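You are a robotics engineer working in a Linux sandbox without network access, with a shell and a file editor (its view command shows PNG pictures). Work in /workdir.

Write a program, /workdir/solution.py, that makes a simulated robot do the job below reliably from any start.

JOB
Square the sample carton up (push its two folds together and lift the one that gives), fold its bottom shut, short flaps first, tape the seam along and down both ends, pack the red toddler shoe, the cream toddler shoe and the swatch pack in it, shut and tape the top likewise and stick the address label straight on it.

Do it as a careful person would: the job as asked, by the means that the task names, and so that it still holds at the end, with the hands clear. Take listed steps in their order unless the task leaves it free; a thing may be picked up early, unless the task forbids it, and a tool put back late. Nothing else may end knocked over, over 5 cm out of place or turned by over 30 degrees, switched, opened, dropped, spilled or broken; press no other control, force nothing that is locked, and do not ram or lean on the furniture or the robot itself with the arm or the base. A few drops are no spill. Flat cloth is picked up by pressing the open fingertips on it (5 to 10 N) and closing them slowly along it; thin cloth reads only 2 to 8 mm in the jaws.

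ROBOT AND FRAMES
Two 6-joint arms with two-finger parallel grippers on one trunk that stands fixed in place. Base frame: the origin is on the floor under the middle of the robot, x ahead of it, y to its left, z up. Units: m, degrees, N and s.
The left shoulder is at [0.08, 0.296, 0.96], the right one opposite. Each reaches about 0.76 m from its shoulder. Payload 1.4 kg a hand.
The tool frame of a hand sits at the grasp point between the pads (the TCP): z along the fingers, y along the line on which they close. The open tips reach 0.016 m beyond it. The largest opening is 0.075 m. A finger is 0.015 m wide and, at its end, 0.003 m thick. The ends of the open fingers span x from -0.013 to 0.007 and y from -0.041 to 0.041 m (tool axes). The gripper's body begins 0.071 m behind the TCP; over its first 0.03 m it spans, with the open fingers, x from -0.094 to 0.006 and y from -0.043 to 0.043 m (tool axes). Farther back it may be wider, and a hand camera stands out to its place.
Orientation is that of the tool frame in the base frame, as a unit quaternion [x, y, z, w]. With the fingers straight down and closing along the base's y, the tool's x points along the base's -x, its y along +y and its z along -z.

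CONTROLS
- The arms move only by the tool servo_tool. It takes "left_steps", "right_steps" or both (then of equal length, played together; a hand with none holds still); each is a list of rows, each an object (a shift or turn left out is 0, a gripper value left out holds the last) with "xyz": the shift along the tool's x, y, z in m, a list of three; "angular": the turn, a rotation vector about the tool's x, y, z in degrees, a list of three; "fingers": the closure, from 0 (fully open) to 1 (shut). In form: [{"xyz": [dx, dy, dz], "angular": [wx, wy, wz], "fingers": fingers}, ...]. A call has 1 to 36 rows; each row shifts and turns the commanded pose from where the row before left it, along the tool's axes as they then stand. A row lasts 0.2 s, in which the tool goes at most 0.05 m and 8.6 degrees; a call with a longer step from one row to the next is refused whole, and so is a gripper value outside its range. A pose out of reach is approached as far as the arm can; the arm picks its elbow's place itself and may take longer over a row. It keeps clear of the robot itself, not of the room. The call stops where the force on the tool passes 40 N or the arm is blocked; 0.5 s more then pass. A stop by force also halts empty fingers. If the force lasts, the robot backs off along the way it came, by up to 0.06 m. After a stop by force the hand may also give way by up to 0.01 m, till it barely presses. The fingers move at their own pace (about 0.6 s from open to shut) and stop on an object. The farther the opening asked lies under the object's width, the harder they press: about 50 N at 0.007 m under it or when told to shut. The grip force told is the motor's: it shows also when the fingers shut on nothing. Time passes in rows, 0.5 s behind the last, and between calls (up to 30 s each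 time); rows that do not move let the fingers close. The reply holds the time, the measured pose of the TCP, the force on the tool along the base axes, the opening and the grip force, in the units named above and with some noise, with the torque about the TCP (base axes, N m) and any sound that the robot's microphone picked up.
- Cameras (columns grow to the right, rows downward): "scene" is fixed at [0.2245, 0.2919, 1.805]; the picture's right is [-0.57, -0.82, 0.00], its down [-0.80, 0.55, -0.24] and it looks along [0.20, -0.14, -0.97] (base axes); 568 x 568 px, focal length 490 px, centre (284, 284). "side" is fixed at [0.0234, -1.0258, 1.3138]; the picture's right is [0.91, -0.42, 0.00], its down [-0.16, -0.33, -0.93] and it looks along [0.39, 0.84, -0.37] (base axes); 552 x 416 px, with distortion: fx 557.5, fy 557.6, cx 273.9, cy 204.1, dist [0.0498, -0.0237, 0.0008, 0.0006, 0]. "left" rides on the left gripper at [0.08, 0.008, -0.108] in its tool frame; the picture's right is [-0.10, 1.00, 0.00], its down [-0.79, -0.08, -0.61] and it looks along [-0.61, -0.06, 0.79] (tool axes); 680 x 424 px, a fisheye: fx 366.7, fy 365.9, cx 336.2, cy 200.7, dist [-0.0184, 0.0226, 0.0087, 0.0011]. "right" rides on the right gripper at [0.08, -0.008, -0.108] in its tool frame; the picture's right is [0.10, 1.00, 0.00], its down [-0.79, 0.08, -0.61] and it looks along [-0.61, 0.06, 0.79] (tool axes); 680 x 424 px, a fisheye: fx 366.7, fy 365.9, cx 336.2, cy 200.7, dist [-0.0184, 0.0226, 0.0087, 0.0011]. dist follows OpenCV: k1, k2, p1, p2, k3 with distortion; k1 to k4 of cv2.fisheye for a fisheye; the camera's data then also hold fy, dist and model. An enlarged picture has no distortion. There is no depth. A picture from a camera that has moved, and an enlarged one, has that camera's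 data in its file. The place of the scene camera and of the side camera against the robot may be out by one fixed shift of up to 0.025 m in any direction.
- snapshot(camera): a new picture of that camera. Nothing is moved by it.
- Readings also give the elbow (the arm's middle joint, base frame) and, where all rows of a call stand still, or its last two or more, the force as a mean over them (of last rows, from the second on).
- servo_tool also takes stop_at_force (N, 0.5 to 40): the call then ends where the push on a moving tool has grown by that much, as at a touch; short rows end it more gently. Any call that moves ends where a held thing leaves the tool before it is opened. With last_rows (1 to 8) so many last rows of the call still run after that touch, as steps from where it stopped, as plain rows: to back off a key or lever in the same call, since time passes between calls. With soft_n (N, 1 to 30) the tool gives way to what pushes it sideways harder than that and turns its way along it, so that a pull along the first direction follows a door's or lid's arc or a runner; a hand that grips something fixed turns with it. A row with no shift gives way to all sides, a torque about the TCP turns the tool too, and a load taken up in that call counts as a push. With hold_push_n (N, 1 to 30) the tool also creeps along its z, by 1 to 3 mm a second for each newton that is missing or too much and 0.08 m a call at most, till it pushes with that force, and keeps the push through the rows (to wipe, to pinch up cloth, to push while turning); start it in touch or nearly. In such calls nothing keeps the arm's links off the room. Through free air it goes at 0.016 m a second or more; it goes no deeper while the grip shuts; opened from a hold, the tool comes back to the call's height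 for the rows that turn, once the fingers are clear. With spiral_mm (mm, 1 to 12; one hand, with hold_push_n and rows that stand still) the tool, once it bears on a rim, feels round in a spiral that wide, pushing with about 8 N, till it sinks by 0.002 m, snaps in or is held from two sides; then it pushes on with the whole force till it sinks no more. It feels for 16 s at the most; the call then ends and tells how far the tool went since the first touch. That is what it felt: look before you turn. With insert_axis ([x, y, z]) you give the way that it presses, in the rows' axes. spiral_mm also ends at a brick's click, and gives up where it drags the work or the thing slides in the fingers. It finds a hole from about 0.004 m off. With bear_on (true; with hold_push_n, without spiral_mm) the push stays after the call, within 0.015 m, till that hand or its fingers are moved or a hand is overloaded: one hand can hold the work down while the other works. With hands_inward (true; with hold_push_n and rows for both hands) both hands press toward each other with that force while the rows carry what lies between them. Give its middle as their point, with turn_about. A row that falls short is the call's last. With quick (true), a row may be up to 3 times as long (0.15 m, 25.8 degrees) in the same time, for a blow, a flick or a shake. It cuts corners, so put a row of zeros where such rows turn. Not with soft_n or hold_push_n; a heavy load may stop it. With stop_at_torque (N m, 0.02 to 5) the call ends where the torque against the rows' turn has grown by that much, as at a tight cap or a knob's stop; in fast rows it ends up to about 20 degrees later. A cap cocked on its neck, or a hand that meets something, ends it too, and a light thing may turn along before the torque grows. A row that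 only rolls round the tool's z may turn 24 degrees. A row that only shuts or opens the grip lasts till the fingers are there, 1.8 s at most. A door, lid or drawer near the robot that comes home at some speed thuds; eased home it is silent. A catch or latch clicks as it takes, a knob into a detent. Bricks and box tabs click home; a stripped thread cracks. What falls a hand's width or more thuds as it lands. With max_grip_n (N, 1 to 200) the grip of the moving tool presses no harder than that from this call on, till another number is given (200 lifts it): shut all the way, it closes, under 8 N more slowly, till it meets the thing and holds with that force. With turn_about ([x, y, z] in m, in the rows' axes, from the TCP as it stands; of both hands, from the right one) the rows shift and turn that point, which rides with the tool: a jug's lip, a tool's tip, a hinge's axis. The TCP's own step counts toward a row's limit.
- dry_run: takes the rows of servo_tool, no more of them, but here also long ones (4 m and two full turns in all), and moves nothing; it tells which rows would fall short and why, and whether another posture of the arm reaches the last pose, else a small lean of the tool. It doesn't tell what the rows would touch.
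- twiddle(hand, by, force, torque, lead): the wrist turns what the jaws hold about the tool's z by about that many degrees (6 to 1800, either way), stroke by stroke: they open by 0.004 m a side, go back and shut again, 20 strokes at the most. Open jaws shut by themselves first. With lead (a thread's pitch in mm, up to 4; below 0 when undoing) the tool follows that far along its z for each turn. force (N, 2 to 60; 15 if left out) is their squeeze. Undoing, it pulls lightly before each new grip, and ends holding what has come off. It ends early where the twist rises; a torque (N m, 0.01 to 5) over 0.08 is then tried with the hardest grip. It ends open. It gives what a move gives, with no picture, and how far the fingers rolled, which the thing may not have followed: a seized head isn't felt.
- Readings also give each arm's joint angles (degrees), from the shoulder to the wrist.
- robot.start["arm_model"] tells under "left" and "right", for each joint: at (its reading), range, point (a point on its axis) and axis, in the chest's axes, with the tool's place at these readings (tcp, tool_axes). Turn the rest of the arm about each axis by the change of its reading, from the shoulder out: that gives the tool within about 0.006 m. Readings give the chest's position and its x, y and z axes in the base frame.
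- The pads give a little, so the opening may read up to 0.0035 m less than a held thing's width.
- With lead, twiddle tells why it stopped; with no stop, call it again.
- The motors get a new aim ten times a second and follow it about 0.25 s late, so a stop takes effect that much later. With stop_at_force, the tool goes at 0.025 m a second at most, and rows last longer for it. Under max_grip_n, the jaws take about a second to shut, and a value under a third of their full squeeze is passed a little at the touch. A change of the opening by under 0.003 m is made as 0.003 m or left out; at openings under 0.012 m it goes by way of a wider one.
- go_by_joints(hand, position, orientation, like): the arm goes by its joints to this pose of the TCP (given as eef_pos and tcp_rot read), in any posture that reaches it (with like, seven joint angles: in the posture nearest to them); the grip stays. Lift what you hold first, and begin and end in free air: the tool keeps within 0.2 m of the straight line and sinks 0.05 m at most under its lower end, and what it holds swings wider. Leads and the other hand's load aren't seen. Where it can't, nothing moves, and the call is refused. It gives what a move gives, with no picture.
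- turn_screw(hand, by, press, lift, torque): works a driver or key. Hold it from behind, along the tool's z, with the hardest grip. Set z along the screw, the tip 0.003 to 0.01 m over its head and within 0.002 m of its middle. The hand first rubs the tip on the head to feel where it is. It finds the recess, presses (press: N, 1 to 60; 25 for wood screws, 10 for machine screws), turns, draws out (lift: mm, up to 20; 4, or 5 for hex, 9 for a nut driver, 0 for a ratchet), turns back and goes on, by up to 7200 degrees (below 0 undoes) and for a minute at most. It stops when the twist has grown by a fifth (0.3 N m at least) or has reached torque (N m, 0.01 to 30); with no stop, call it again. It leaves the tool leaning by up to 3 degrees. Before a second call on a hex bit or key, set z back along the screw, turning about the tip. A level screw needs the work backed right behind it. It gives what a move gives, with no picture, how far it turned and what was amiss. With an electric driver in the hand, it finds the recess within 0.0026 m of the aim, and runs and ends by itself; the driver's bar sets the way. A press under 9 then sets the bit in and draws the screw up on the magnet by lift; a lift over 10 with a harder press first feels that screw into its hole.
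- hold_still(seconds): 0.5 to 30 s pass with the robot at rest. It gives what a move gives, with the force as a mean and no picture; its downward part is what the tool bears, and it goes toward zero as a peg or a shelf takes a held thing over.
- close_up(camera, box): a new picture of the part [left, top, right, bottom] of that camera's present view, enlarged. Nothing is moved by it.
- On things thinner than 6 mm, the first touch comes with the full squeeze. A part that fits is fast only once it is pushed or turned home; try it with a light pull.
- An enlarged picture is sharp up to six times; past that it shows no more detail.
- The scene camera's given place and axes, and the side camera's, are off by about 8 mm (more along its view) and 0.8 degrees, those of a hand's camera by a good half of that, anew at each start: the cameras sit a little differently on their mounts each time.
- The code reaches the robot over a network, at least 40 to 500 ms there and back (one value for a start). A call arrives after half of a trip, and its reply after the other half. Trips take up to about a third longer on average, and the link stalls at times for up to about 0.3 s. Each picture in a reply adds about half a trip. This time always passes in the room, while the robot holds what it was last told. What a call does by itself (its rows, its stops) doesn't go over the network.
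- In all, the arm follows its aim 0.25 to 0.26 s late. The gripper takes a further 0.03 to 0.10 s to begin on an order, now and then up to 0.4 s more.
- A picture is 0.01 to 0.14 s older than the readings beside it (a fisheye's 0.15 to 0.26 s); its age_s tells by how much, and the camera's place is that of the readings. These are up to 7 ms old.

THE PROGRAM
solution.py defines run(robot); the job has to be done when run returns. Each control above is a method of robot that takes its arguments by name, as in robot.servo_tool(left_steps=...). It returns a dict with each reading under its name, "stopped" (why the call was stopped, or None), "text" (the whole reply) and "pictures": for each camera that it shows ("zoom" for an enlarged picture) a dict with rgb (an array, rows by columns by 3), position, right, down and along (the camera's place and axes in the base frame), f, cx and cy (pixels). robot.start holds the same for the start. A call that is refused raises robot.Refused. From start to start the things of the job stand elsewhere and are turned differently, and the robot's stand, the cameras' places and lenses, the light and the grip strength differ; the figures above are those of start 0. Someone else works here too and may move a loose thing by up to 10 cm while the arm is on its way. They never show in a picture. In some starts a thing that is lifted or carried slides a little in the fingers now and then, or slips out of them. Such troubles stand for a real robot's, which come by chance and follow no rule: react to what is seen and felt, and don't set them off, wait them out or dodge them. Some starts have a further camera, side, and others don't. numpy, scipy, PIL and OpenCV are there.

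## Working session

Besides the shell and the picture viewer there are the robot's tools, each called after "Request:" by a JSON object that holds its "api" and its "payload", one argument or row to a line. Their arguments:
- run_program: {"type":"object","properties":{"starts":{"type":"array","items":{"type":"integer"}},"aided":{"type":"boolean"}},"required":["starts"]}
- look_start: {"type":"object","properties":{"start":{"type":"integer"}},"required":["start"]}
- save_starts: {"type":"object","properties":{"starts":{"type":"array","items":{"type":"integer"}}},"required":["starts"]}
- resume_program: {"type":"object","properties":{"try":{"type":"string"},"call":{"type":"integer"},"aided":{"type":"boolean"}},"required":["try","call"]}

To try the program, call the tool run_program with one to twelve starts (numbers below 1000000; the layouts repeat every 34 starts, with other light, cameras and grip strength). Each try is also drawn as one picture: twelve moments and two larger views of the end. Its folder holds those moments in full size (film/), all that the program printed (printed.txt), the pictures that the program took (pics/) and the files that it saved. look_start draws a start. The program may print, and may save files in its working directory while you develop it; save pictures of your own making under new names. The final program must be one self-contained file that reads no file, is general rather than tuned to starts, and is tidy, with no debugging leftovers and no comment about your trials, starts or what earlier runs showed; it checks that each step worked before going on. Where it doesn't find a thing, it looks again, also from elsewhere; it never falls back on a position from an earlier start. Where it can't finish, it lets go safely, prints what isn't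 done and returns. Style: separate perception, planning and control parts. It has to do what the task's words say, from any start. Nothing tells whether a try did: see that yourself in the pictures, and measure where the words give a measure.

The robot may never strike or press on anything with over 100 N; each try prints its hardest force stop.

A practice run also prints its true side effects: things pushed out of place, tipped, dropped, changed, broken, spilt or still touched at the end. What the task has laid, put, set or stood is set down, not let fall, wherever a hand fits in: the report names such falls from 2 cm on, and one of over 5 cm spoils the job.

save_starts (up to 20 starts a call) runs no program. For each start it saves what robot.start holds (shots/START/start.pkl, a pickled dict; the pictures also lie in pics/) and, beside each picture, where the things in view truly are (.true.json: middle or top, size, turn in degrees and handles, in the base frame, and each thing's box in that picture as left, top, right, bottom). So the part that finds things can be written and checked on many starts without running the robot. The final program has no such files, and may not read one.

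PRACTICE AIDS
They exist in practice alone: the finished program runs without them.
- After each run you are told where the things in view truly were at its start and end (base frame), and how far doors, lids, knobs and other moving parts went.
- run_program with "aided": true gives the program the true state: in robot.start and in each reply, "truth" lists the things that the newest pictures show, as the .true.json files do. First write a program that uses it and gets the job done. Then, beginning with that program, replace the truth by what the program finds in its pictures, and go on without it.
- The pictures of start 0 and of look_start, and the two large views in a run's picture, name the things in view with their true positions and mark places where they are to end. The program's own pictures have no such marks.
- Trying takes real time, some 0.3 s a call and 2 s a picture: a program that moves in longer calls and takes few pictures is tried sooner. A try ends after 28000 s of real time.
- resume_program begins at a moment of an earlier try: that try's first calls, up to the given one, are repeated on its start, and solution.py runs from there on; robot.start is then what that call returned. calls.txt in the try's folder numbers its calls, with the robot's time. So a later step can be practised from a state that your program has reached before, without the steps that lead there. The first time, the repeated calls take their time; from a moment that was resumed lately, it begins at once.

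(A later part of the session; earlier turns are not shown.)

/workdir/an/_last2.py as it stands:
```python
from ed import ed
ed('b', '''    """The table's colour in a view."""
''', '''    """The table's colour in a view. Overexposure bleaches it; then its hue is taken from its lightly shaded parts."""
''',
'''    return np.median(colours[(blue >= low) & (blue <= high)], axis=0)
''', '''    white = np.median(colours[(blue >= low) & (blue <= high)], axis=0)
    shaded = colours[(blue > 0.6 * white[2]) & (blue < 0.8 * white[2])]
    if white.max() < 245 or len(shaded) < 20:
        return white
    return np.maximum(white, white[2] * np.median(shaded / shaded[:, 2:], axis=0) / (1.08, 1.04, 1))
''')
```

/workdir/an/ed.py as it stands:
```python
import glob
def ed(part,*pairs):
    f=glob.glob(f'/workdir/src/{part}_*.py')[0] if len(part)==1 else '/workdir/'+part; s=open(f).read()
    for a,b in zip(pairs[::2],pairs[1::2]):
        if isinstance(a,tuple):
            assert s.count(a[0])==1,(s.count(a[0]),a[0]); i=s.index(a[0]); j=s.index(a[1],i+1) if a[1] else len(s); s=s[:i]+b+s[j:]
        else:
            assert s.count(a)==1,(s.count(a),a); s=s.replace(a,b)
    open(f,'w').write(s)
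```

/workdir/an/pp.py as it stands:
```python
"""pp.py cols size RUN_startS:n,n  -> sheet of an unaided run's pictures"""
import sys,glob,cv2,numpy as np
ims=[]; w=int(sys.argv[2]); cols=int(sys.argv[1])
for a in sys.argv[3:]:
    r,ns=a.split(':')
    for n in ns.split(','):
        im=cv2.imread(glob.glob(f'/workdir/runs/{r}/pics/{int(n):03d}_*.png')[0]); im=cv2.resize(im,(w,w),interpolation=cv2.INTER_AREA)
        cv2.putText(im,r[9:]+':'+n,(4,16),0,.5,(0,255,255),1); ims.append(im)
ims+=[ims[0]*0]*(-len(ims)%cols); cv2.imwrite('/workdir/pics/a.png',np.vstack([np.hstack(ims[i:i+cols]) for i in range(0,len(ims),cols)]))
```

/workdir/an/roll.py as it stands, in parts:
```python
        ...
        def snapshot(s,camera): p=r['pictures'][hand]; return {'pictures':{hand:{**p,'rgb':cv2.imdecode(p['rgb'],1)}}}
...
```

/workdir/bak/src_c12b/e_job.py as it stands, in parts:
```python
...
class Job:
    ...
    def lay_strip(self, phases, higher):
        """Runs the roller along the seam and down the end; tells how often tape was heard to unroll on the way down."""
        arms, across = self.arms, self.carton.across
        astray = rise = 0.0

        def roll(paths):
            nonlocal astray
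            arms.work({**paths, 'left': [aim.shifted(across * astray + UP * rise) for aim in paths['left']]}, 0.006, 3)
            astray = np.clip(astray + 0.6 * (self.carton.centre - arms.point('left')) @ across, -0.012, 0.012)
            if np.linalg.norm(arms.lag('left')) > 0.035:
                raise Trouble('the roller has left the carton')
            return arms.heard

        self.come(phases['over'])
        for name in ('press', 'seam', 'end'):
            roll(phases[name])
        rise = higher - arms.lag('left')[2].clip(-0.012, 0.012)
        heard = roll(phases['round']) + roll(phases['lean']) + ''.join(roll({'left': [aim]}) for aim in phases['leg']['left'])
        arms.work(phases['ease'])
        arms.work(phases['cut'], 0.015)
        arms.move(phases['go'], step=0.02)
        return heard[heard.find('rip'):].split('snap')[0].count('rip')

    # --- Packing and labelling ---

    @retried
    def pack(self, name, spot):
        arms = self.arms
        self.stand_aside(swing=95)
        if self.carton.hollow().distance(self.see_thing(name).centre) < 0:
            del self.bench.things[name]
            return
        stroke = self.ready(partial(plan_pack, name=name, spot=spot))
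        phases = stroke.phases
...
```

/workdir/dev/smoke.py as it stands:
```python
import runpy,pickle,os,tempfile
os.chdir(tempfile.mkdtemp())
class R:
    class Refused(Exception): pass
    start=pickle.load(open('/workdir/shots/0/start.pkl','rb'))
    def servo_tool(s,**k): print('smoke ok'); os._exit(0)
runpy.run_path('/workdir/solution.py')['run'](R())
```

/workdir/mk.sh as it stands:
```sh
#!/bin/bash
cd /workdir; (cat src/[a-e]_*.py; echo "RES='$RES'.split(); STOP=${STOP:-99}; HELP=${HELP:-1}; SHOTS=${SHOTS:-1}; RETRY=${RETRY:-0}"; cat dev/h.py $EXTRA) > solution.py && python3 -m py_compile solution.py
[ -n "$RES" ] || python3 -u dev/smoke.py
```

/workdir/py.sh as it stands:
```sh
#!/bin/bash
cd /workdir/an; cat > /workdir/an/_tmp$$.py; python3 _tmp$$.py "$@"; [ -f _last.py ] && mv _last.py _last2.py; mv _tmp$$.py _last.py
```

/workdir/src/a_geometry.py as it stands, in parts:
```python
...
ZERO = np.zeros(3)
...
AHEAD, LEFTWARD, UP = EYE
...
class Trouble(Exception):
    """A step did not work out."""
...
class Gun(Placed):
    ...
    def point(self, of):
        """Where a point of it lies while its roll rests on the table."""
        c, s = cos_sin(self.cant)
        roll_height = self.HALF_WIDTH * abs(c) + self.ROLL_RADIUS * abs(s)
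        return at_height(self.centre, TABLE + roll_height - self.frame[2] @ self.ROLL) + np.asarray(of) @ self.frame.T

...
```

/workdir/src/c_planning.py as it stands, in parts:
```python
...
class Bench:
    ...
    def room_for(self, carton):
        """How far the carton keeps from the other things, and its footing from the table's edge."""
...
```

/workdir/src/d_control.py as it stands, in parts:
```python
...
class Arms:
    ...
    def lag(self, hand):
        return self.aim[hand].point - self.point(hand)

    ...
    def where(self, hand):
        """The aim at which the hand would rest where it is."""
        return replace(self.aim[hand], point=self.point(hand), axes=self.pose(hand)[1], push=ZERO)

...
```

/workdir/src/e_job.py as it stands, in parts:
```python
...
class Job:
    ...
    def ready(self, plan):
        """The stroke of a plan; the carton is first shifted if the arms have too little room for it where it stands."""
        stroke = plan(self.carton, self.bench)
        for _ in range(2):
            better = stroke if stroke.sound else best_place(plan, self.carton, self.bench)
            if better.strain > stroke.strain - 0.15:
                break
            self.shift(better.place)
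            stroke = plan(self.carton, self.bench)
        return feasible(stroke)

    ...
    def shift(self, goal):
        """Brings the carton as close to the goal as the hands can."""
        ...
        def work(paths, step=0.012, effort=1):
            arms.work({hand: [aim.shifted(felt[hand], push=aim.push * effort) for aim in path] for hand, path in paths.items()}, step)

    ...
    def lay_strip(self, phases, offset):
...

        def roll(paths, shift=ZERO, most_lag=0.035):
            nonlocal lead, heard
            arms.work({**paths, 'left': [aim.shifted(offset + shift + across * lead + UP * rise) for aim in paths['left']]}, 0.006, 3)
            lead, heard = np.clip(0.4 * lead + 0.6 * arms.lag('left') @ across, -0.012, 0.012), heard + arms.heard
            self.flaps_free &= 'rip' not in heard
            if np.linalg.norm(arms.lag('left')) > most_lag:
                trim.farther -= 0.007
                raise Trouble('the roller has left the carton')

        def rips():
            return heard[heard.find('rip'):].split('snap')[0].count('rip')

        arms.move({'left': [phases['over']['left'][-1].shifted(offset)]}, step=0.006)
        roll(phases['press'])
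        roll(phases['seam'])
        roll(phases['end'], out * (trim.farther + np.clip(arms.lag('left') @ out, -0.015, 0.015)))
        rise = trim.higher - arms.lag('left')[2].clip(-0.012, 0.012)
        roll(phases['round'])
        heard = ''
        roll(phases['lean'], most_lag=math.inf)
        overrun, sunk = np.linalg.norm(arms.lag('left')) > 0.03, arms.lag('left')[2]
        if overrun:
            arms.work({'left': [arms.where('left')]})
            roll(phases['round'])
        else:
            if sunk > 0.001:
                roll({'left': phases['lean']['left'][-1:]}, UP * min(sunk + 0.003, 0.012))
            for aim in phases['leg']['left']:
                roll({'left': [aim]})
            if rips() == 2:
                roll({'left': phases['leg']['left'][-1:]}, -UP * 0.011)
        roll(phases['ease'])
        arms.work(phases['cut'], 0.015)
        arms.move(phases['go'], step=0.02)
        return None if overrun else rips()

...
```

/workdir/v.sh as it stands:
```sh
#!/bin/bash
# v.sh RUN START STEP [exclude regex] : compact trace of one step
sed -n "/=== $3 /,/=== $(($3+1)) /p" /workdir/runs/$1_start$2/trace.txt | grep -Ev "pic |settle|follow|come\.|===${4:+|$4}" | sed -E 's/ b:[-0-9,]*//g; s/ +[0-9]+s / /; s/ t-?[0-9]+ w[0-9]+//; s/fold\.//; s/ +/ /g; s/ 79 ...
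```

View /workdir/pics/a.png

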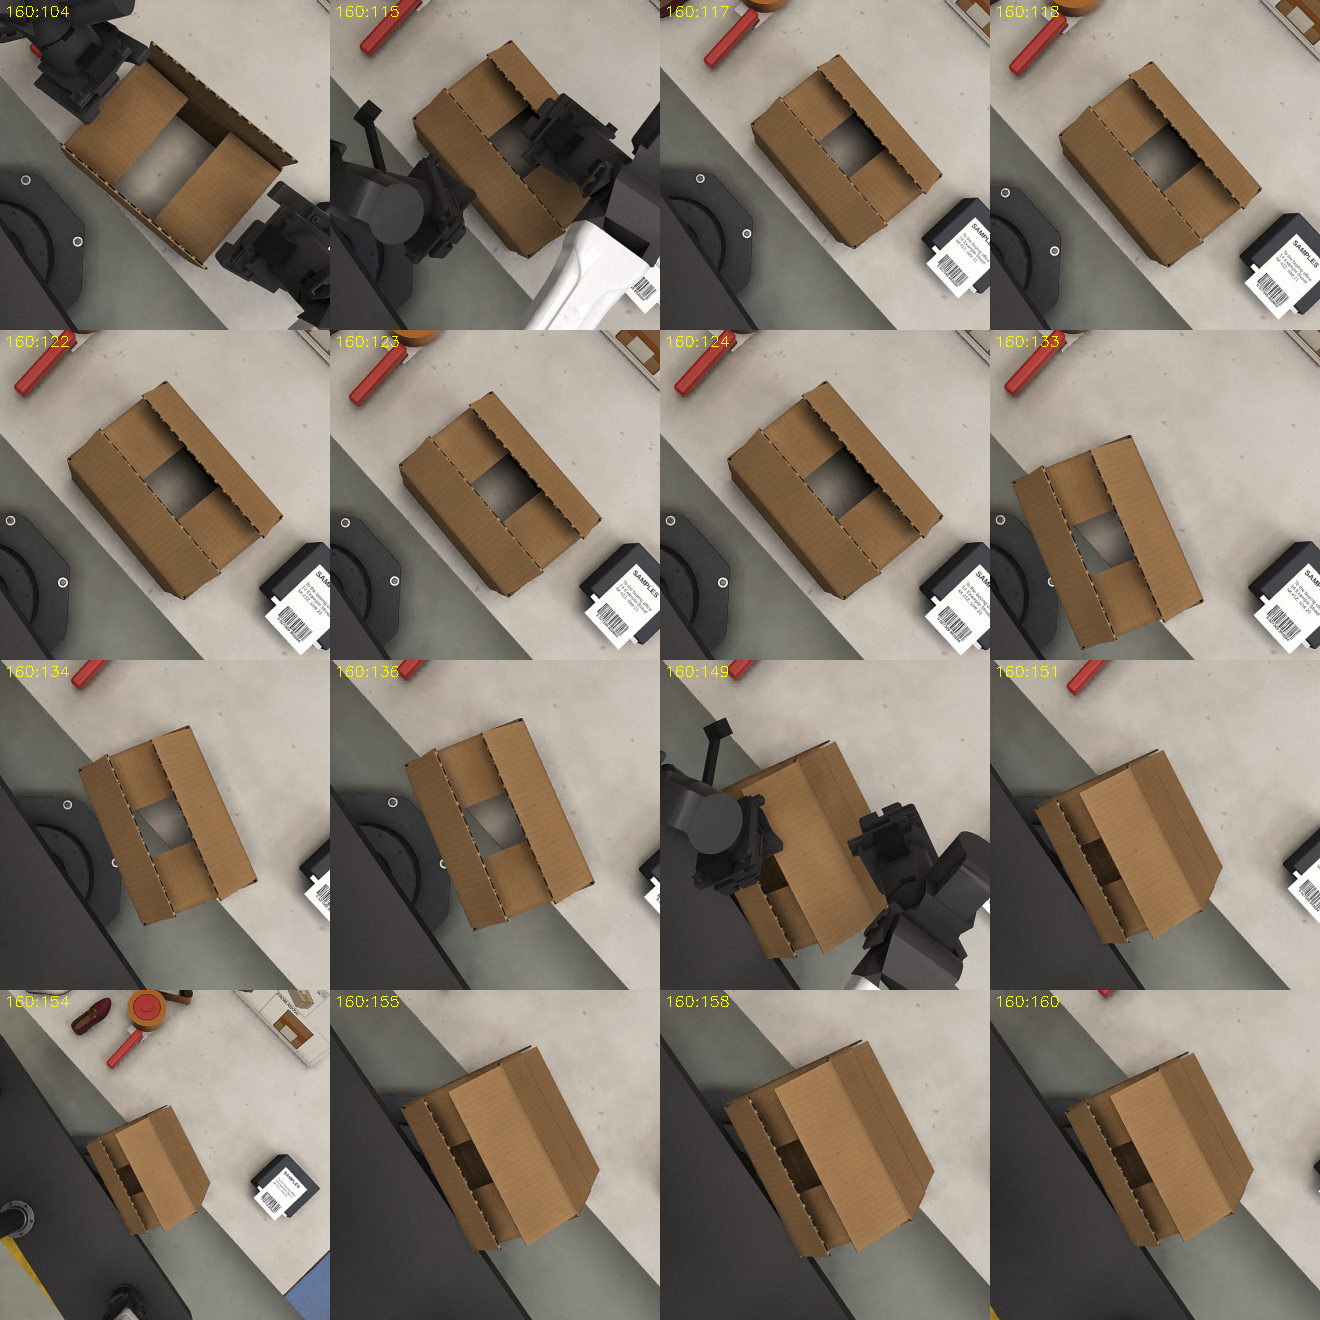

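```bash
cd /workdir && python3 an/pp.py 4 330 083_start166:448,458,474,493,514,532,552,571,590,651,732,750; sed -n '405,470p' runs/083_start166/calls.txt | cut -c1-60 | awk '{printf "%s %s %s; ", $1,$2,substr($4,1,2)}' | cut -c1-2500
```

```text
405 1076.4 se; 406 1078.2 se; 407 1079.8 se; 408 1079.9 cl; 409 1088.6 se; 410 1090.0 se; 411 1091.2 se; 412 1094.4 se; 413 1097.4 se; 414 1099.0 se; 415 1100.2 se; 416 1101.3 se; 417 1103.3 se; 418 1104.5 se; 419 1105.6 ho; 420 1109.8 se; 421 1116.8 se; 422 1118.6 se; 423 1118.7 cl; 424 1120.5 se; 425 1123.5 se; 426 1126.7 se; 427 1130.1 se; 428 1133.8 se; 429 1136.2 se; 430 1137.6 se; 431 1139.4 se; 432 1141.0 se; 433 1142.6 se; 434 1146.6 se; 435 1154.7 se; 436 1156.5 se; 437 1159.7 se; 438 1161.5 se; 439 1163.7 se; 440 1170.7 se; 441 1170.8 cl; 442 1174.1 se; 443 1174.2 cl; 444 1179.7 se; 445 1181.1 se; 446 1182.3 se; 447 1185.5 se; 448 1192.5 se; 449 1194.1 se; 450 1195.3 se; 451 1196.5 se; 452 1198.5 se; 453 1199.7 se; 454 1200.9 se; 455 1202.0 ho; 456 1206.2 se; 457 1213.2 se; 458 1215.0 se; 459 1216.2 se; 460 1217.3 se; 461 1217.5 cl; 462 1219.2 se; 463 1222.2 se; 464 1225.3 se; 465 1228.3 se; 466 1232.1 se; 467 1234.5 se; 468 1236.1 se; 469 1237.7 se; 470 1239.3 se; 
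```

View /workdir/pics/a.png

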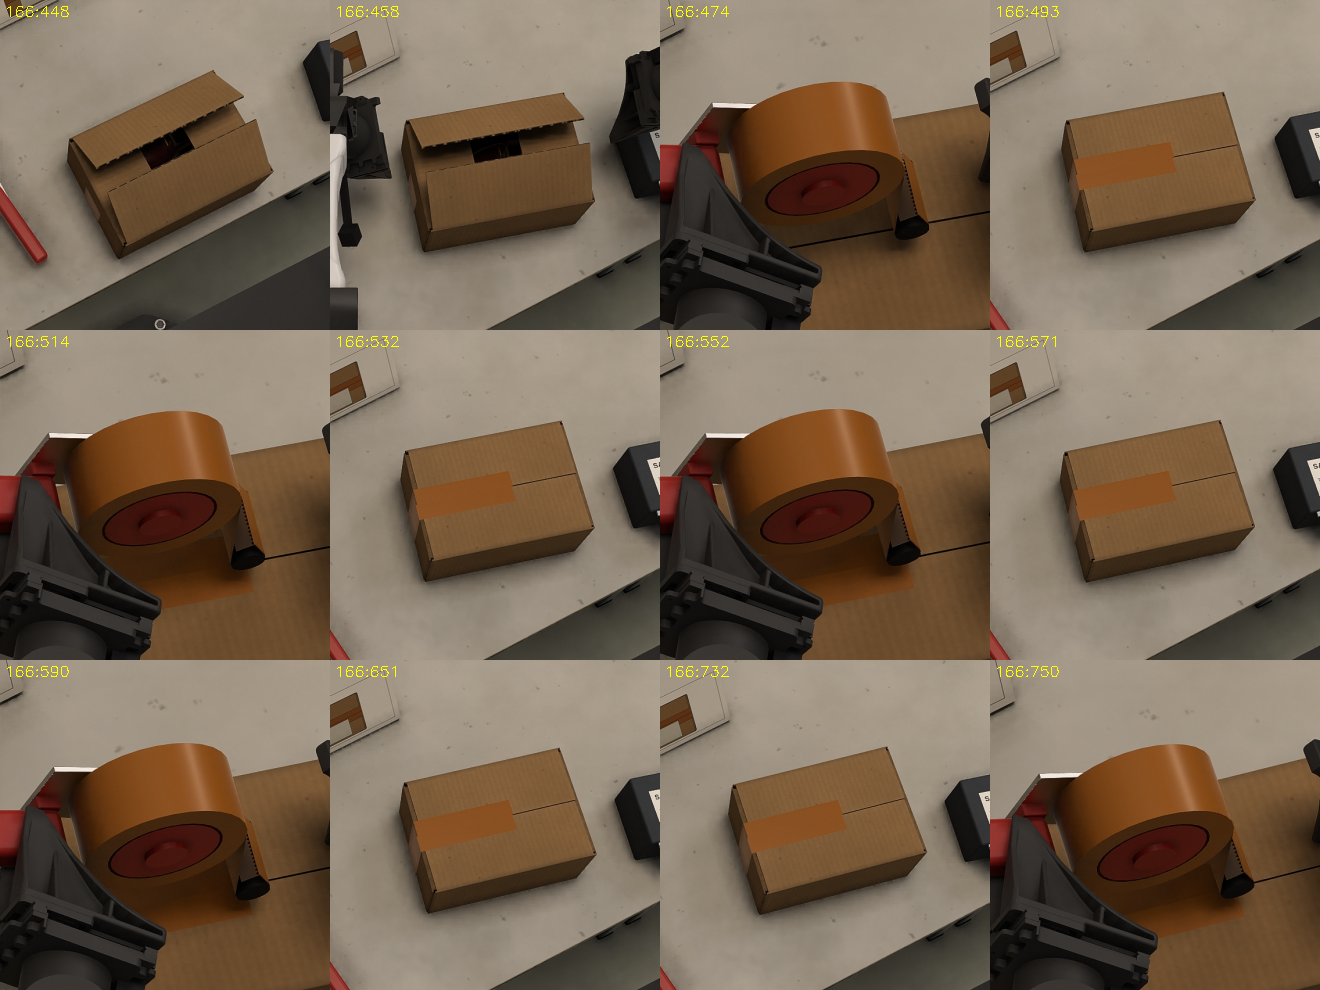

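```bash
cd /workdir && cat > solution.py <<'E'
import numpy as np
def run(robot):
    s = robot.start
    print({k: np.round(v, 3).tolist() for k, v in s.items() if k.startswith(('left', 'right'))})
    print([l for l in s['text'].splitlines() if 'heard' in l or 'reach' in l])
    for cam in ('scene', 'left', 'right', 'side'):
        try: r = robot.snapshot(camera=cam)
        except Exception as e: print(cam, e); continue
        if cam in ('scene', 'side'):
            p = r['pictures'][cam]; d = (np.array([.49, -.02, .84]) - p['position']) @ np.column_stack([p['right'], p['down'], p['along']])
            u, v = p['cx'] + p['f'] * d[0] / d[2], p['cy'] + p['f'] * d[1] / d[2]; h = .2 * p['f'] / d[2]
            robot.close_up(camera=cam, box=[int(max(u - h, 0)), int(max(v - h, 0)), int(u + h), int(v + h)])
    for t in r.get('truth') or []:
        if 'gun' in t['name'] or 'tape' in t['name']: print(t)
E
```

```text
(no output)
```

Request:
{"api": "resume_program", "payload": {
  "try": "083_start166",
  "call": 433,
  "aided": true
}}

```text
start 166: the program ran to its end; ended at 1143 s after 6 calls; force stops 0; side effects: parcel back top is still touched; parcel front top is still touched; parcel gun is still touched; picture: runs/084_start166/film.png
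truly, at the start (base frame, m): sample carton middle [0.451, -0.054, 0.742], turned -100.0 degrees; toddler shoe middle [0.351, 0.468, 0.762], turned 89.0 degrees; sample carton inside top [0.407, -0.047, 0.828], turned -100.0 degrees; toddler shoe middle [0.613, 0.461, 0.763], turned -174.0 degrees; swatch pack middle [0.645, 0.339, 0.752], turned 78.0 degrees; address label middle [0.349, -0.441, 0.815], turned -104.0 degrees; label feeder middle [0.374, -0.447, 0.777], turned -104.0 degrees; sample carton right bottom flap middle [0.326, -0.241, 0.745], turned to -0.0 degrees (shut 90.0, open 0.0); sample carton right wall middle [0.415, -0.256, 0.745], turned to 2.0 degrees (shut 90.0, open 0.0); sample carton back bottom flap middle [0.329, -0.205, 0.752], turned to 0.0 degrees (shut 90.0, open 0.0); sample carton back wall middle [0.421, -0.222, 0.752], turned to 178.0 degrees (shut 90.0, open 0.0); sample carton back top flap middle [0.514, -0.238, 0.752], turned to 0.0 degrees (shut 90.0, open 0.0); cream jar middle [0.342, -0.806, 0.763], turned -89.0 degrees; sample carton front bottom flap middle [0.358, -0.038, 0.742], turned to 0.0 degrees (shut 90.0, open 0.0)
truly, at the end (base frame, m): sample carton middle [0.546, -0.203, 0.792], turned -105.0 degrees; address label middle [0.349, -0.441, 0.815], turned -104.0 degrees; sample carton right top flap middle [0.442, -0.255, 0.839], turned to 90.0 degrees (shut 90.0, open 0.0); sample carton right wall middle [0.43, -0.297, 0.792], turned to 90.9 degrees (shut 90.0, open 0.0); red tape gun middle [0.528, 0.067, 0.852], turned -106.0 degrees; sample carton back top flap middle [0.421, -0.166, 0.843], turned to 90.3 degrees (shut 90.0, open 0.0); sample carton front top flap middle [0.504, -0.192, 0.843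], turned to 90.3 degrees (shut 90.0, open 0.0); sample carton right bottom flap middle [0.442, -0.255, 0.745], turned to 89.7 degrees (shut 90.0, open 0.0); sample carton back wall middle [0.379, -0.155, 0.792], turned to 89.1 degrees (shut 90.0, open 0.0); sample carton back bottom flap middle [0.421, -0.166, 0.742], turned to 90.0 degrees (shut 90.0, open 0.0); sample carton left top flap middle [0.482, -0.103, 0.839], turned to 90.0 degrees (shut 90.0, open 0.0); sample carton left wall middle [0.494, -0.062, 0.792], turned to 90.9 degrees (shut 90.0, open 0.0); label feeder middle [0.374, -0.447, 0.777], turned -104.0 degrees; carton leaflet middle [0.811, 0.054, 0.873], turned -87.0 degrees
truly, parts that move: sample carton right bottom flap turns from 90 (shut) to 0 (open) degrees: -0 at the start, -0 to 161.3 on the way, 89.7 at the end; sample carton right wall turns from 90 (shut) to 0 (open) degrees: 2 at the start, 2 to 135 on the way, 90.9 at the end; sample carton back bottom flap turns from 90 (shut) to 0 (open) degrees: 0 at the start, -5 to 90.7 on the way, 90 at the end; sample carton back wall turns from 90 (shut) to 0 (open) degrees: 178 at the start, 45 to 178 on the way, 89.1 at the end; sample carton back top flap turns from 90 (shut) to 0 (open) degrees: 0 at the start, -3.5 to 90.3 on the way, 90.3 at the end; sample carton front bottom flap turns from 90 (shut) to 0 (open) degrees: 0 at the start, 0 to 90.7 on the way, 90 at the end; sample carton left bottom flap turns from 90 (shut) to 0 (open) degrees: 0 at the start, 0 to 164.5 on the way, 89.8 at the end; sample carton left wall turns from 90 (shut) to 0 (open) degrees: 2 at the start, 2 to 135 on the way, 90.9 at the end
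{'left_eef_pos': [0.527, 0.109, 0.868], 'left_tcp_rot': [0.726, 0.258, 0.367, 0.521], 'left_contact_force': [-0.5, 4.7, -1.2], 'left_wrist_torque': [0.77, -0.16, -0.02], 'left_grip_width': 0.022, 'left_gripper_force': 54.6, 'left_joint angles': [22.9, 44.6, 0.0, 136.4, -79.8, 77.9, -107.9], 'left_elbow': [0.249, 0.22, 1.148], 'right_eef_pos': [0.432, -0.265, 0.855], 'right_tcp_rot': [-0.572, 0.754, 0.199, 0.256], 'right_contact_force': [-1.7, -5.8, 20.1], 'right_wrist_torque': [-0.01, -0.05, 0.1], 'right_grip_width': 0.056, 'right_gripper_force': 0.1, 'right_joint angles': [-4.9, 22.7, 0.0, 108.4, 41.0, 52.9, -76.6], 'right_elbow': [0.182, -0.31, 1.203], "left joints allow a turn about the tool's z of": [10.0, -220.0]}
['heard: rip']
{'name': 'red tape gun', 'centre': [0.528, 0.067, 0.852], 'size': [0.307, 0.125, 0.058], 'yaw': -106.0, 'tilt': 82, 'foot_top_z': [0.741, 0.963], 'handles': [[0.552, 0.158, 0.865]]}
```

```bash
cd /workdir && cat src/[a-e]_*.py > solution.py; ls runs/084_start166/pics | grep png | tail -7; python3 - <<'E'
import glob,cv2,numpy as np
fs=sorted(glob.glob('/workdir/runs/084_start166/pics/*.png'))[-6:]
fs=[f for f in fs if 'zoom' in f or 'left' in f or 'right' in f]
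ims=[cv2.resize(cv2.imread(f),(600,520)) for f in fs]
cv2.imwrite('/workdir/pics/a.png',np.vstack([np.hstack(ims[:2]),np.hstack(ims[2:4])]))
E
```

```text
486_scene.png
487_zoom.png
488_left.png
489_right.png
490_side.png
491_zoom.png
```

View /workdir/pics/a.png

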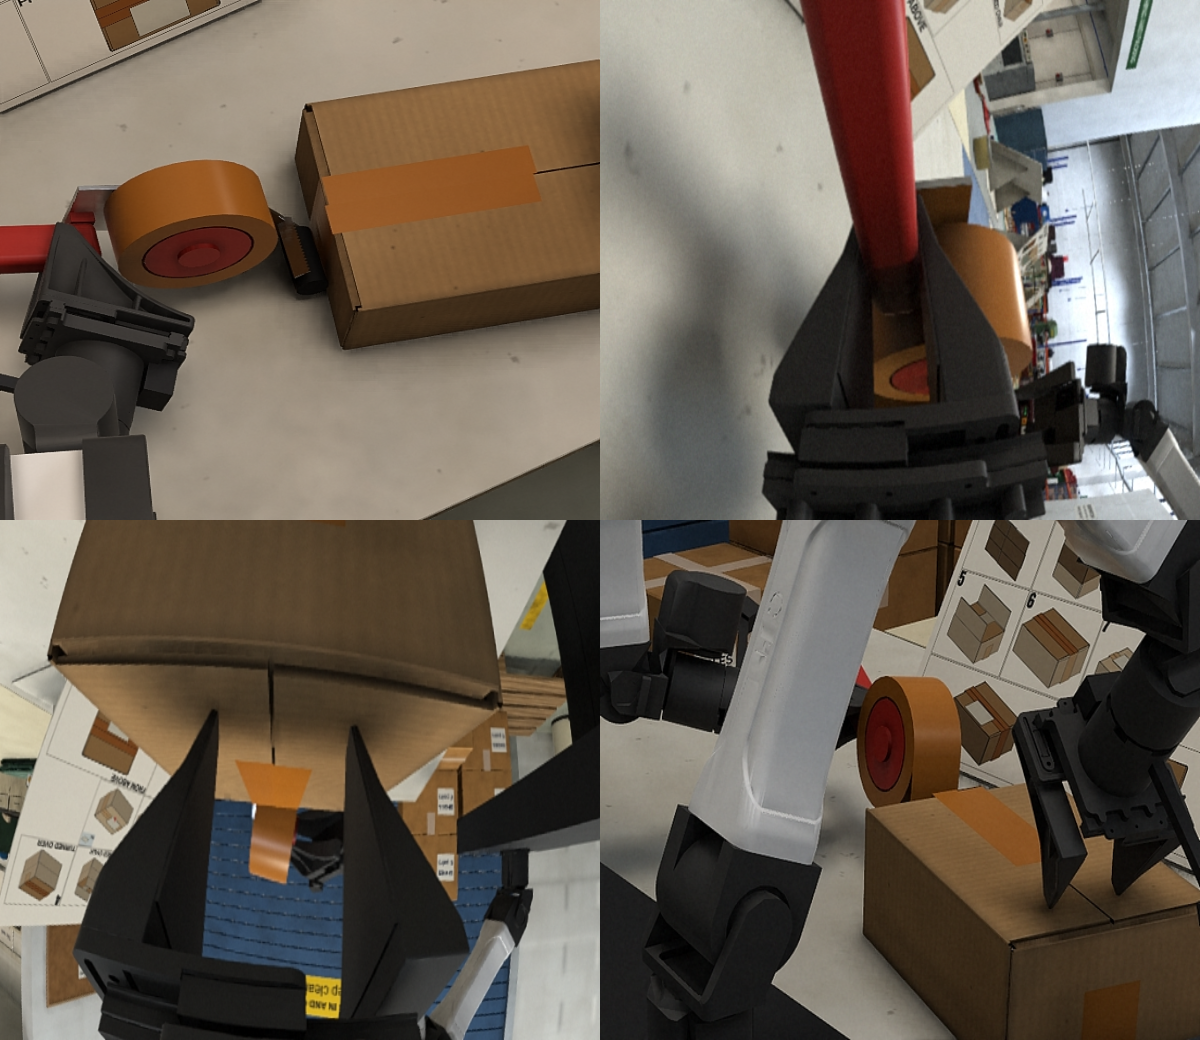

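```bash
cd /workdir && for f in $(grep -l 'roller has left' runs/0[6-8]*/trace.txt); do echo $f; grep -B3 '!! Trying again: the roller has left' $f | sed -E 's/ +/ /g; s/ c\[.*t:[-0-9,]*//' | cut -c1-110 | grep -v '!!' | tail -3; done 2>/dev/null | tail -60; W=110 ./v.sh 082 151 14 'grip|PLAN|release|put_back|handle|grasp|HOLD|lift' | tail -60
```

```text
runs/068_start116/trace.txt
305 836s lay_strip l[3 -2 2]f10 H[-53 20 9] rip
306 840s lay_strip l[8 0 3]f10 H[-56 21 9] rip rip
307 843s lay_strip l[70 -54 134]f10 H[-59 12 10] rip rip snap
runs/075_start136/trace.txt
655 1729s lay_strip l[2 -3 3]f10 H[-51 19 13] rip
656 1733s lay_strip l[6 4 5]f10 H[-54 20 12] rip rip
657 1737s lay_strip l[6 -13 40]f10 H[-51 16 11] rip rip
runs/075_start141/trace.txt
425 1215s lay_strip l[2 -3 5]f10 H[-48 18 14] rip
426 1219s lay_strip l[9 3 5]f10 H[-52 19 14] rip rip
427 1222s lay_strip l[12 -18 54]f10 H[-47 16 13] rip rip
runs/082_start151/trace.txt
473 1275s roll.lay_strip l[3 5 -2]f10 H[-54 16 20] rip
474 1278s roll.lay_strip l[5 11 -1]f10 H[-55 17 19] rip rip
475 1282s roll.lay_strip l[23 -57 74]f10 H[-59 13 15] rip rip
533 L.GO l[1 6 3] H[-60 15 8] 
 HELD droop 0.5 slide -6.5
538 L l[0 -3 2] H[-59 11 21] 
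539 roll.L l[4 6 -1]f10 H[-51 17 22] 
540 roll.L l[6 12 0]f10 H[-52 18 20] 
541 roll.L l[4 7 1]f10 H[-53 18 16] 
542 roll.L l[0 0 1] H[-59 15 13] 
543 roll.L l[2 8 -3]f8 r[4 -1 0]f17 H[-58 9 17] rip
544 roll.L l[-2 7 -4]f8 H[-59 9 18] 
545 roll.L l[-5 6 -11]f8 H[-58 9 17] rip
546 roll.L l[-5 6 -9]f8 H[-59 9 16] snap rip
547 roll.L l[-5 6 -10]f8 H[-58 9 16] rip
548 roll.L l[-8 5 -13]f8 H[-58 9 15] 
549 roll.L l[-7 2 -6] r[1 1 -1]f15 H[-58 12 12] 
550 L.CUT l[3 5 4] H[-59 14 8] snap
551 L.GO l[2 8 4] H[-60 15 7] 
558 use_gun.RELEASE r[2 -1 1] 
 SEE carton 0.2s [367 -177] -73.0 err [-2 -2] 0.7 
!! Trying again: the tape does not run down the end.
561 draw_back.let_go.tape l[1 -1 4] r[-7 1 0] 
 SEE carton 0.1s [367 -178] -73.0 err [-3 -2] 1.0 
 SEE gun [438 149] 6.2 err [-5 -5] 0.2 
 HELD droop 0.5 slide -10.0
582 L l[-1 -2 2] H[-55 12 24] 
583 roll.L l[3 5 1]f10 H[-48 17 24] rip
584 roll.L l[7 10 1]f10 H[-49 18 21] rip rip
585 roll.L l[4 2 3]f10 H[-49 18 18] rip rip
586 roll.L l[-2 -1 1] H[-55 14 16] 
587 roll.L l[-2 8 -7]f7 r[2 4 0]f17 H[-57 9 20] rip
588 roll.L l[-3 8 -10]f7 H[-56 9 19] rip
589 roll.L l[-4 8 -10]f7 H[-56 9 20] 
590 roll.L l[-7 6 -12]f7 H[-57 9 20] rip
591 roll.L l[-8 7 -12]f7 H[-57 9 19] snap rip
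592 roll.L l[-5 4 -6] r[1 6 -1]f15 H[-57 13 15] 
593 L.CUT l[-4 1 -5] H[-58 14 9] snap
594 L.GO l[-6 4 -6] H[-59 15 9] 
602 use_gun.RELEASE r[2 4 2] 
 SEE carton 0.2s [367 -177] -73.2 err [-2 -2] 0.6 
 SEE carton 0.2s [371 -176] -37.8 err [-2 -2] 0.6 
 SEE carton 0.2s [369 -175] 49.3 err [-2 -3] 0.2 
 SEE carton 0.2s [371 -173] 104.8 err [-2 -2] 0.6 
 SEE gun [437 145] 6.8 err [-5 -5] -0.2 
 SEE carton 0.2s [460 -183] -106.5 err [-2 -3] 0.1 
 HELD droop 4.5 slide 0.0
654 L l[-3 1 -9] c[462 -180] h73 H[-50 7 19] 
655 roll.L l[3 0 -1]f10 H[-45 15 19] rip
656 roll.L l[12 7 -1]f10 t:90,-,90,90 H[-49 14 18] rip
657 roll.L l[15 8 0]f10 H[-49 15 18] rip rip
658 roll.L l[1 -3 4] H[-50 10 19] 
659 roll.L l[9 6 1]f7 r[8 6 0]f17 H[-44 6 17] rip
660 roll.L l[9 6 5]f7 H[-45 5 16] 
661 roll.L l[6 7 -6]f7 H[-45 6 17] rip
662 roll.L l[8 7 -6]f7 H[-43 8 17] 
663 roll.L l[7 7 -7]f7 H[-44 7 17] rip
664 roll.L l[9 7 -2]f7 H[-44 7 17] snap rip
665 roll.L l[5 -1 2] r[8 7 0]f15 H[-50 10 18] 
666 L.CUT l[-1 -8 -1] H[-49 12 18] snap
667 L.GO l[-2 -2 5] H[-47 9 16] 
674 use_gun.RELEASE r[1 4 5] t:90,90,90,90 
 SEE carton 0.2s [460 -183] -106.6 err [-2 -3] 0.1 
```

```bash
cd /workdir && ./py.sh <<'E'
from ed import ed
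ed('e', '''        roll(phases['lean'], most_lag=math.inf)
        overrun, sunk = np.linalg.norm(arms.lag('left')) > 0.03, arms.lag('left')[2]
        if overrun:
            arms.work({'left': [arms.where('left')]})
            roll(phases['round'])
        else:
            if sunk > 0.001:
                roll({'left': phases['lean']['left'][-1:]}, UP * min(sunk + 0.003, 0.012))
            for aim in phases['leg']['left']:
                roll({'left': [aim]})
            if rips() == 2:
                roll({'left': phases['leg']['left'][-1:]}, -UP * 0.011)
''', '''        roll(phases['lean'])
        sunk, leg = arms.lag('left')[2], phases['leg']['left']
        overrun = np.linalg.norm(arms.lag('left')) > 0.03 and sunk < 0.015
        if overrun:
            arms.work({'left': [arms.where('left')]})
            roll(phases['round'])
        else:
            if sunk > 0.001:
                roll({'left': phases['lean']['left'][-1:]}, UP * min(sunk + 0.003, 0.012))
            for aim in leg:
                roll({'left': [aim]})
                if arms.point('left')[2] < leg[-1].point[2] + rise - 0.006:
                    break
            if rips() == 2:
                roll({'left': [aim]}, -UP * 0.011)
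''',
'''        def roll(paths, shift=ZERO, most_lag=0.035):
''', '''        def roll(paths, shift=ZERO):
''',
'''            self.flaps_free &= 'rip' not in heard
            if np.linalg.norm(arms.lag('left')) > most_lag:
                trim.farther -= 0.007
                raise Trouble('the roller has left the carton')
''', '''            self.flaps_free &= 'rip' not in heard
''',
'''        roll(phases['press'])
        roll(phases['seam'])
        roll(phases['end'], out * (trim.farther + np.clip(arms.lag('left') @ out, -0.015, 0.015)))
''', '''        for name in ('press', 'seam', 'end'):
            roll(phases[name], out * (trim.farther + np.clip(arms.lag('left') @ out, -0.015, 0.015)) * (name == 'end'))
            if np.linalg.norm(arms.lag('left')) > 0.035:
                trim.farther -= 0.007
                raise Trouble('the roller has left the carton')
''',
'''        """The stroke of a plan; the carton is first shifted if the arms have too little room for it where it stands."""
        stroke = plan(self.carton, self.bench)
''', '''        """The stroke of a plan; the carton is first shifted if it overhangs the table or the arms have too little room."""
        def in_place():
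            planned, overhang = plan(self.carton, self.bench), -self.bench.room_for(self.carton)[0]
            return replace(planned, strain=max(planned.strain, min(overhang / 0.025, 1.9)))

        stroke = in_place()
''',
'''            self.shift(better.place)
            stroke = plan(self.carton, self.bench)
''', '''            self.shift(better.place)
            stroke = in_place()
''')
E
grep -n '!!\|=== ' runs/082_start150/trace.txt | cut -c1-50 | sed -n 1,8p; sed -n '/=== 4 /,/=== 5 /p' runs/082_start150/trace.txt | grep -v 'pic \|settle' | sed -E 's/ +/ /g; s/ t:[-0-9,]*//' | cut -c1-140
```

```text
1:=== 0 find the things (call 0, real 0s)
41:=== 1 square the carton up (call 32, real 46s)
63:=== 2 stand it bottom up (call 52, real 118s)
80:=== 3 fold the short bottom flaps (call 67, rea
103:=== 4 fold the long bottom flaps (call 86, rea
118:!! Trying again: a long flap stands up again.
142:=== 5 tape the bottom (call 117, real 313s)
260:=== 6 lay the carton down (call 225, real 649s
=== 4 fold the long bottom flaps (call 86, real 217s)
 PLAN strain 0.20
 87 234s follow.travel.come l[2 -1 -5] r[0 1 1] c[381 -106 876] h-108 t-89 w88 b:93,104,0,0 
 88 235s come.push_flaps.fold l[0 0 -1] r[-1 1 4] c[381 -106 876] h-108 t-89 w88 b:93,103,0,0 
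 91 242s push_flaps.fold.WORK l[-3 4 -10]f7 r[-8 14 2]f7 c[407 -117 876] h-116 t-89 w90 b:93,103,78,35 
 93 259s fold.EASE l[2 0 0] r[-2 4 -2] c[406 -117 876] h-114 t-89 w88 b:93,103,46,32 
 94 261s fold.GO l[1 0 -3] r[0 -1 -5] c[406 -117 876] h-114 t-89 w88 b:93,103,46,32 
 SEE carton 1.6s NONE 
 96 270s follow.travel.stand_aside l[-2 -1 2] r[4 -1 0] c[406 -116 876] h-114 t-89 w88 b:-,103,46,32 
 SEE carton 0.2s [412 -120] -114.1 err [6 -3] 0.7 shear -1 
!! Trying again: a long flap stands up again.
 99 273s draw_back.let_go l[-3 -3 2] r[1 0 0] c[406 -116 876] h-114 t-89 w88 b:-,103,46,32 
100 276s follow.travel.stand_aside l[0 1 -2] r[-1 0 1] b:-,103,-,- 
 SEE carton 0.1s [412 -120] -114.2 shear -1 
 SEE carton 0.1s [412 -120] -114.2 shear -1 
 PLAN strain 0.00
104 284s follow.travel.come l[2 1 0] c[406 -117 876] h-114 t-89 w88 b:93,103,46,32 
105 285s come.push_flaps.fold l[0 0 -2] c[406 -117 876] h-114 t-89 w88 b:93,103,46,32 
106 288s push_flaps.fold.PRESS l[8 -4 4]f18 c[408 -117 876] h-114 t-89 w88 b:93,103,90,32 
107 293s follow.travel.come r[1 -1 -1] c[408 -117 876] h-114 t-89 w88 b:93,103,90,32 
108 295s come.push_flaps.fold r[-1 1 4] c[408 -117 876] h-114 t-89 w88 b:93,103,90,32 
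110 300s push_flaps.fold.FOLD r[-2 4 1]f7 l[3 0 4]f18 c[405 -116 876] h-114 t-89 w88 b:95,103,90,90 
112 318s fold.EASE l[0 0 2] r[0 0 -2] c[405 -116 876] h-114 t-89 w88 b:93,103,53,53 
113 320s fold.GO l[0 1 -1] r[-1 1 -3] c[405 -116 876] h-114 t-89 w88 b:93,103,53,53 
 SEE carton 1.5s NONE 
115 329s follow.travel.stand_aside l[3 -1 2] r[2 -2 0] c[405 -116 877] h-114 t-89 w88 b:-,103,53,53 
 SEE carton 0.1s [412 -119] -114.3 err [7 -4] 0.4 shear -1 
=== 5 tape the bottom (call 117, real 313s)
```

```bash
cd /workdir && STOP=5 HELP=0 SHOTS=0 RETRY=1 ./mk.sh
```

```text
smoke ok
```

Request:
{"api": "run_program", "payload": {
  "starts": [160,164,162],
  "aided": true
}}

```text
start 160: the program ran to its end; ended at 293 s after 94 calls; force stops 0; side effects: none; picture: runs/085_start160/film.png
truly, at the start (base frame, m): toddler shoe middle [0.399, 0.356, 0.762], turned 9.0 degrees; sample carton inside top [0.46, 0.056, 0.828], turned -83.0 degrees; toddler shoe middle [0.345, 0.504, 0.763], turned -35.0 degrees; swatch pack middle [0.511, 0.423, 0.752], turned 116.0 degrees; address label middle [0.516, -0.33, 0.815], turned -83.0 degrees; red tape gun middle [0.496, 0.251, 0.769], turned 17.0 degrees; label feeder middle [0.542, -0.327, 0.777], turned -83.0 degrees; sample carton right bottom flap middle [0.44, -0.153, 0.745], turned to -0.0 degrees (shut 90.0, open 0.0); sample carton back bottom flap middle [0.432, -0.118, 0.752], turned to 0.0 degrees (shut 90.0, open 0.0); sample carton left bottom flap middle [0.411, 0.086, 0.749], turned to 0.0 degrees (shut 90.0, open 0.0); sample carton left wall middle [0.501, 0.096, 0.749], turned to 2.0 degrees (shut 90.0, open 0.0); sample carton front bottom flap middle [0.411, 0.05, 0.742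], turned to 0.0 degrees (shut 90.0, open 0.0); sample carton back wall middle [0.525, -0.107, 0.752], turned to 178.0 degrees (shut 90.0, open 0.0); cream jar middle [0.466, -0.734, 0.763], turned -83.0 degrees; sample carton left top flap middle [0.59, 0.107, 0.749], turned to 0.0 degrees (shut 90.0, open 0.0)
truly, at the end (base frame, m): sample carton middle [0.326, -0.065, 0.876], turned -87.0 degrees; toddler shoe middle [0.399, 0.356, 0.762], turned 9.0 degrees; sample carton inside top [0.413, -0.061, 0.921], turned -87.0 degrees; toddler shoe middle [0.345, 0.504, 0.763], turned -35.0 degrees; swatch pack middle [0.511, 0.423, 0.752], turned 116.0 degrees; address label middle [0.516, -0.33, 0.815], turned -83.0 degrees; sample carton right wall middle [0.419, -0.186, 0.876], turned to 87.8 degrees (shut 90.0, open 0.0); sample carton right bottom flap middle [0.418, -0.144, 0.916], turned to 99.9 degrees (shut 90.0, open 0.0); cream jar middle [0.466, -0.734, 0.763], turned -83.0 degrees; sample carton right top flap middle [0.419, -0.186, 0.787], turned to -0.0 degrees (shut 90.0, open 0.0); label feeder middle [0.542, -0.327, 0.777], turned -83.0 degrees
truly, parts that move: sample carton right bottom flap turns from 90 (shut) to 0 (open) degrees: -0 at the start, -0 to 163.5 on the way, 99.9 at the end; sample carton back bottom flap turns from 90 (shut) to 0 (open) degrees: 0 at the start, -5.5 to 90.5 on the way, 53.5 at the end; sample carton left bottom flap turns from 90 (shut) to 0 (open) degrees: 0 at the start, 0 to 157.7 on the way, 96.3 at the end; sample carton left wall turns from 90 (shut) to 0 (open) degrees: 2 at the start, 2 to 135 on the way, 87.8 at the end; sample carton front bottom flap turns from 90 (shut) to 0 (open) degrees: 0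 at the start, 0 to 90.4 on the way, 53.4 at the end; sample carton back wall turns from 90 (shut) to 0 (open) degrees: 178 at the start, 45 to 178 on the way, 92.2 at the end; sample carton left top flap turns from 90 (shut) to 0 (open) degrees: 0 at the start, 0 to 0 on the way, -0 at the end; sample carton front top flap turns from 90 (shut) to 0 (open) degrees: 0 at the start, -1.3 to 1.6 on the way, -0.6 at the end
done 291.6

start 164: the program ran to its end; ended at 312 s after 112 calls; force stops 0; side effects: none; picture: runs/085_start164/film.png
truly, at the start (base frame, m): toddler shoe middle [0.365, 0.424, 0.762], turned -171.0 degrees; sample carton inside top [0.454, 0.072, 0.828], turned -84.0 degrees; toddler shoe middle [0.415, 0.541, 0.763], turned -136.0 degrees; swatch pack middle [0.571, 0.497, 0.752], turned -94.0 degrees; address label middle [0.352, -0.316, 0.815], turned -72.0 degrees; label feeder middle [0.377, -0.308, 0.777], turned -72.0 degrees; sample carton right bottom flap middle [0.432, -0.137, 0.745], turned to -0.0 degrees (shut 90.0, open 0.0); sample carton back bottom flap middle [0.424, -0.103, 0.752], turned to 0.0 degrees (shut 90.0, open 0.0); cream jar middle [0.353, -0.706, 0.763], turned -86.0 degrees; sample carton back wall middle [0.518, -0.092, 0.752], turned to 178.0 degrees (shut 90.0, open 0.0); buffing brush middle [0.432, -0.736, 0.761], turned -82.0 degrees; red tape gun middle [0.439, 0.264, 0.769], turned 16.0 degrees
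truly, at the end (base frame, m): sample carton middle [0.362, -0.046, 0.876], turned -94.0 degrees; toddler shoe middle [0.365, 0.424, 0.762], turned -171.0 degrees; sample carton inside top [0.448, -0.052, 0.921], turned -94.0 degrees; toddler shoe middle [0.415, 0.541, 0.763], turned -136.0 degrees; swatch pack middle [0.571, 0.497, 0.752], turned -94.0 degrees; address label middle [0.352, -0.316, 0.815], turned -72.0 degrees; label feeder middle [0.377, -0.308, 0.777], turned -72.0 degrees; cream jar middle [0.353, -0.706, 0.763], turned -86.0 degrees; red tape gun middle [0.439, 0.269, 0.769], turned 17.0 degrees; cream jar middle [0.359, -0.786, 0.763], turned -86.0 degrees; buffing brush middle [0.432, -0.736, 0.761], turned -82.0 degrees; sample carton right wall middle [0.441, -0.17, 0.876], turned to 92.0 degrees (shut 90.0, open 0.0)
truly, parts that move: sample carton right bottom flap turns from 90 (shut) to 0 (open) degrees: -0 at the start, -0 to 162.8 on the way, 99.5 at the end; sample carton back bottom flap turns from 90 (shut) to 0 (open) degrees: 0 at the start, -5.7 to 90.5 on the way, 53.5 at the end; sample carton back wall turns from 90 (shut) to 0 (open) degrees: 178 at the start, 45 to 178 on the way, 88 at the end; sample carton left bottom flap turns from 90 (shut) to 0 (open) degrees: 0 at the start, 0 to 159.8 on the way, 97.6 at the end; sample carton front bottom flap turns from 90 (shut) to 0 (open) degrees: 0 at the start, 0 to 90.5 on the way, 53.6 at the end; sample carton left wall turns from 90 (shut) to 0 (open) degrees: 2 at the start, 2 to 135 on the way, 92 at the end; sample carton left top flap turns from 90 (shut) to 0 (open) degrees: 0 at the start, 0 to 0 on the way, 0 at the end; sample carton front top flap turns from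 90 (shut) to 0 (open) degrees: 0 at the start, -2.1 to 2.2 on the way, -0.9 at the end
Trying again: a long flap stands up again.
done 311.7

start 162: the program ran to its end; ended at 302 s after 103 calls; force stops 0; side effects: none; picture: runs/085_start162/film.png
truly, at the start (base frame, m): sample carton middle [0.398, -0.064, 0.742], turned -109.0 degrees; toddler shoe middle [0.341, 0.263, 0.762], turned -6.0 degrees; sample carton inside top [0.356, -0.049, 0.828], turned -109.0 degrees; toddler shoe middle [0.379, 0.355, 0.763], turned 152.0 degrees; swatch pack middle [0.581, 0.318, 0.752], turned -162.0 degrees; address label middle [0.4, -0.447, 0.815], turned -100.0 degrees; red tape gun middle [0.429, 0.132, 0.769], turned 3.0 degrees; sample carton front bottom flap middle [0.309, -0.033, 0.742], turned to 0.0 degrees (shut 90.0, open 0.0); sample carton left bottom flap middle [0.325, -0.001, 0.749], turned to 0.0 degrees (shut 90.0, open 0.0); sample carton left wall middle [0.41, -0.03, 0.749], turned to 2.0 degrees (shut 90.0, open 0.0); sample carton back bottom flap middle [0.254, -0.193, 0.752], turned to 0.0 degrees (shut 90.0, open 0.0); sample carton back wall middle [0.343, -0.224, 0.752], turned to 178.0 degrees (shut 90.0, open 0.0); sample carton right bottom flap middle [0.246, -0.228, 0.745], turned to -0.0 degrees (shut 90.0, open 0.0); sample carton right wall middle [0.331, -0.257, 0.745], turned to 2.0 degrees (shut 90.0, open 0.0); sample carton front top flap middle [0.487, -0.094, 0.742], turned to 0.0 degrees (shut 90.0, open 0.0); sample carton left top flap middle [0.495, -0.06, 0.749], turned to 0.0 degrees (shut 90.0, open 0.0)
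truly, at the end (base frame, m): sample carton middle [0.3, -0.104, 0.876], turned -95.0 degrees; toddler shoe middle [0.341, 0.263, 0.762], turned -6.0 degrees; sample carton inside top [0.387, -0.111, 0.921], turned -95.0 degrees; toddler shoe middle [0.379, 0.355, 0.763], turned 152.0 degrees; swatch pack middle [0.581, 0.318, 0.752], turned -162.0 degrees; address label middle [0.4, -0.447, 0.815], turned -100.0 degrees; label feeder middle [0.425, -0.452, 0.777], turned -100.0 degrees; sample carton right wall middle [0.377, -0.23, 0.876], turned to 91.7 degrees (shut 90.0, open 0.0); sample carton right bottom flap middle [0.379, -0.187, 0.917], turned to 98.1 degrees (shut 90.0, open 0.0); sample carton right top flap middle [0.377, -0.23, 0.787], turned to 0.0 degrees (shut 90.0, open 0.0); sample carton front bottom flap middle [0.335, -0.107, 0.953], turned to 53.5 degrees (shut 90.0, open 0.0); cream jar middle [0.17, -0.818, 0.763], turned -97.0 degrees
truly, parts that move: sample carton front bottom flap turns from 90 (shut) to 0 (open) degrees: 0 at the start, -0.8 to 90.5 on the way, 53.5 at the end; sample carton left bottom flap turns from 90 (shut) to 0 (open) degrees: 0 at the start, 0 to 153.9 on the way, 93.9 at the end; sample carton left wall turns from 90 (shut) to 0 (open) degrees: 2 at the start, 2 to 135 on the way, 91.7 at the end; sample carton back bottom flap turns from 90 (shut) to 0 (open) degrees: 0 at the start, -8.8 to 90.4 on the way, 53.4 at the end; sample carton back wall turns from 90 (shut) to 0 (open) degrees: 178 at the start, 45 to 178 on the way, 88.3 at the end; sample carton right bottom flap turns from 90 (shut) to 0 (open) degrees: -0 at the start, -0 to 160.5 on the way, 98.1 at the end; sample carton right wall turns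 from 90 (shut) to 0 (open) degrees: 2 at the start, 2 to 135 on the way, 91.7 at the end; sample carton front top flap turns from 90 (shut) to 0 (open) degrees: 0 at the start, -0.8 to 1.3 on the way, -0.2 at the end
done 300.7
```

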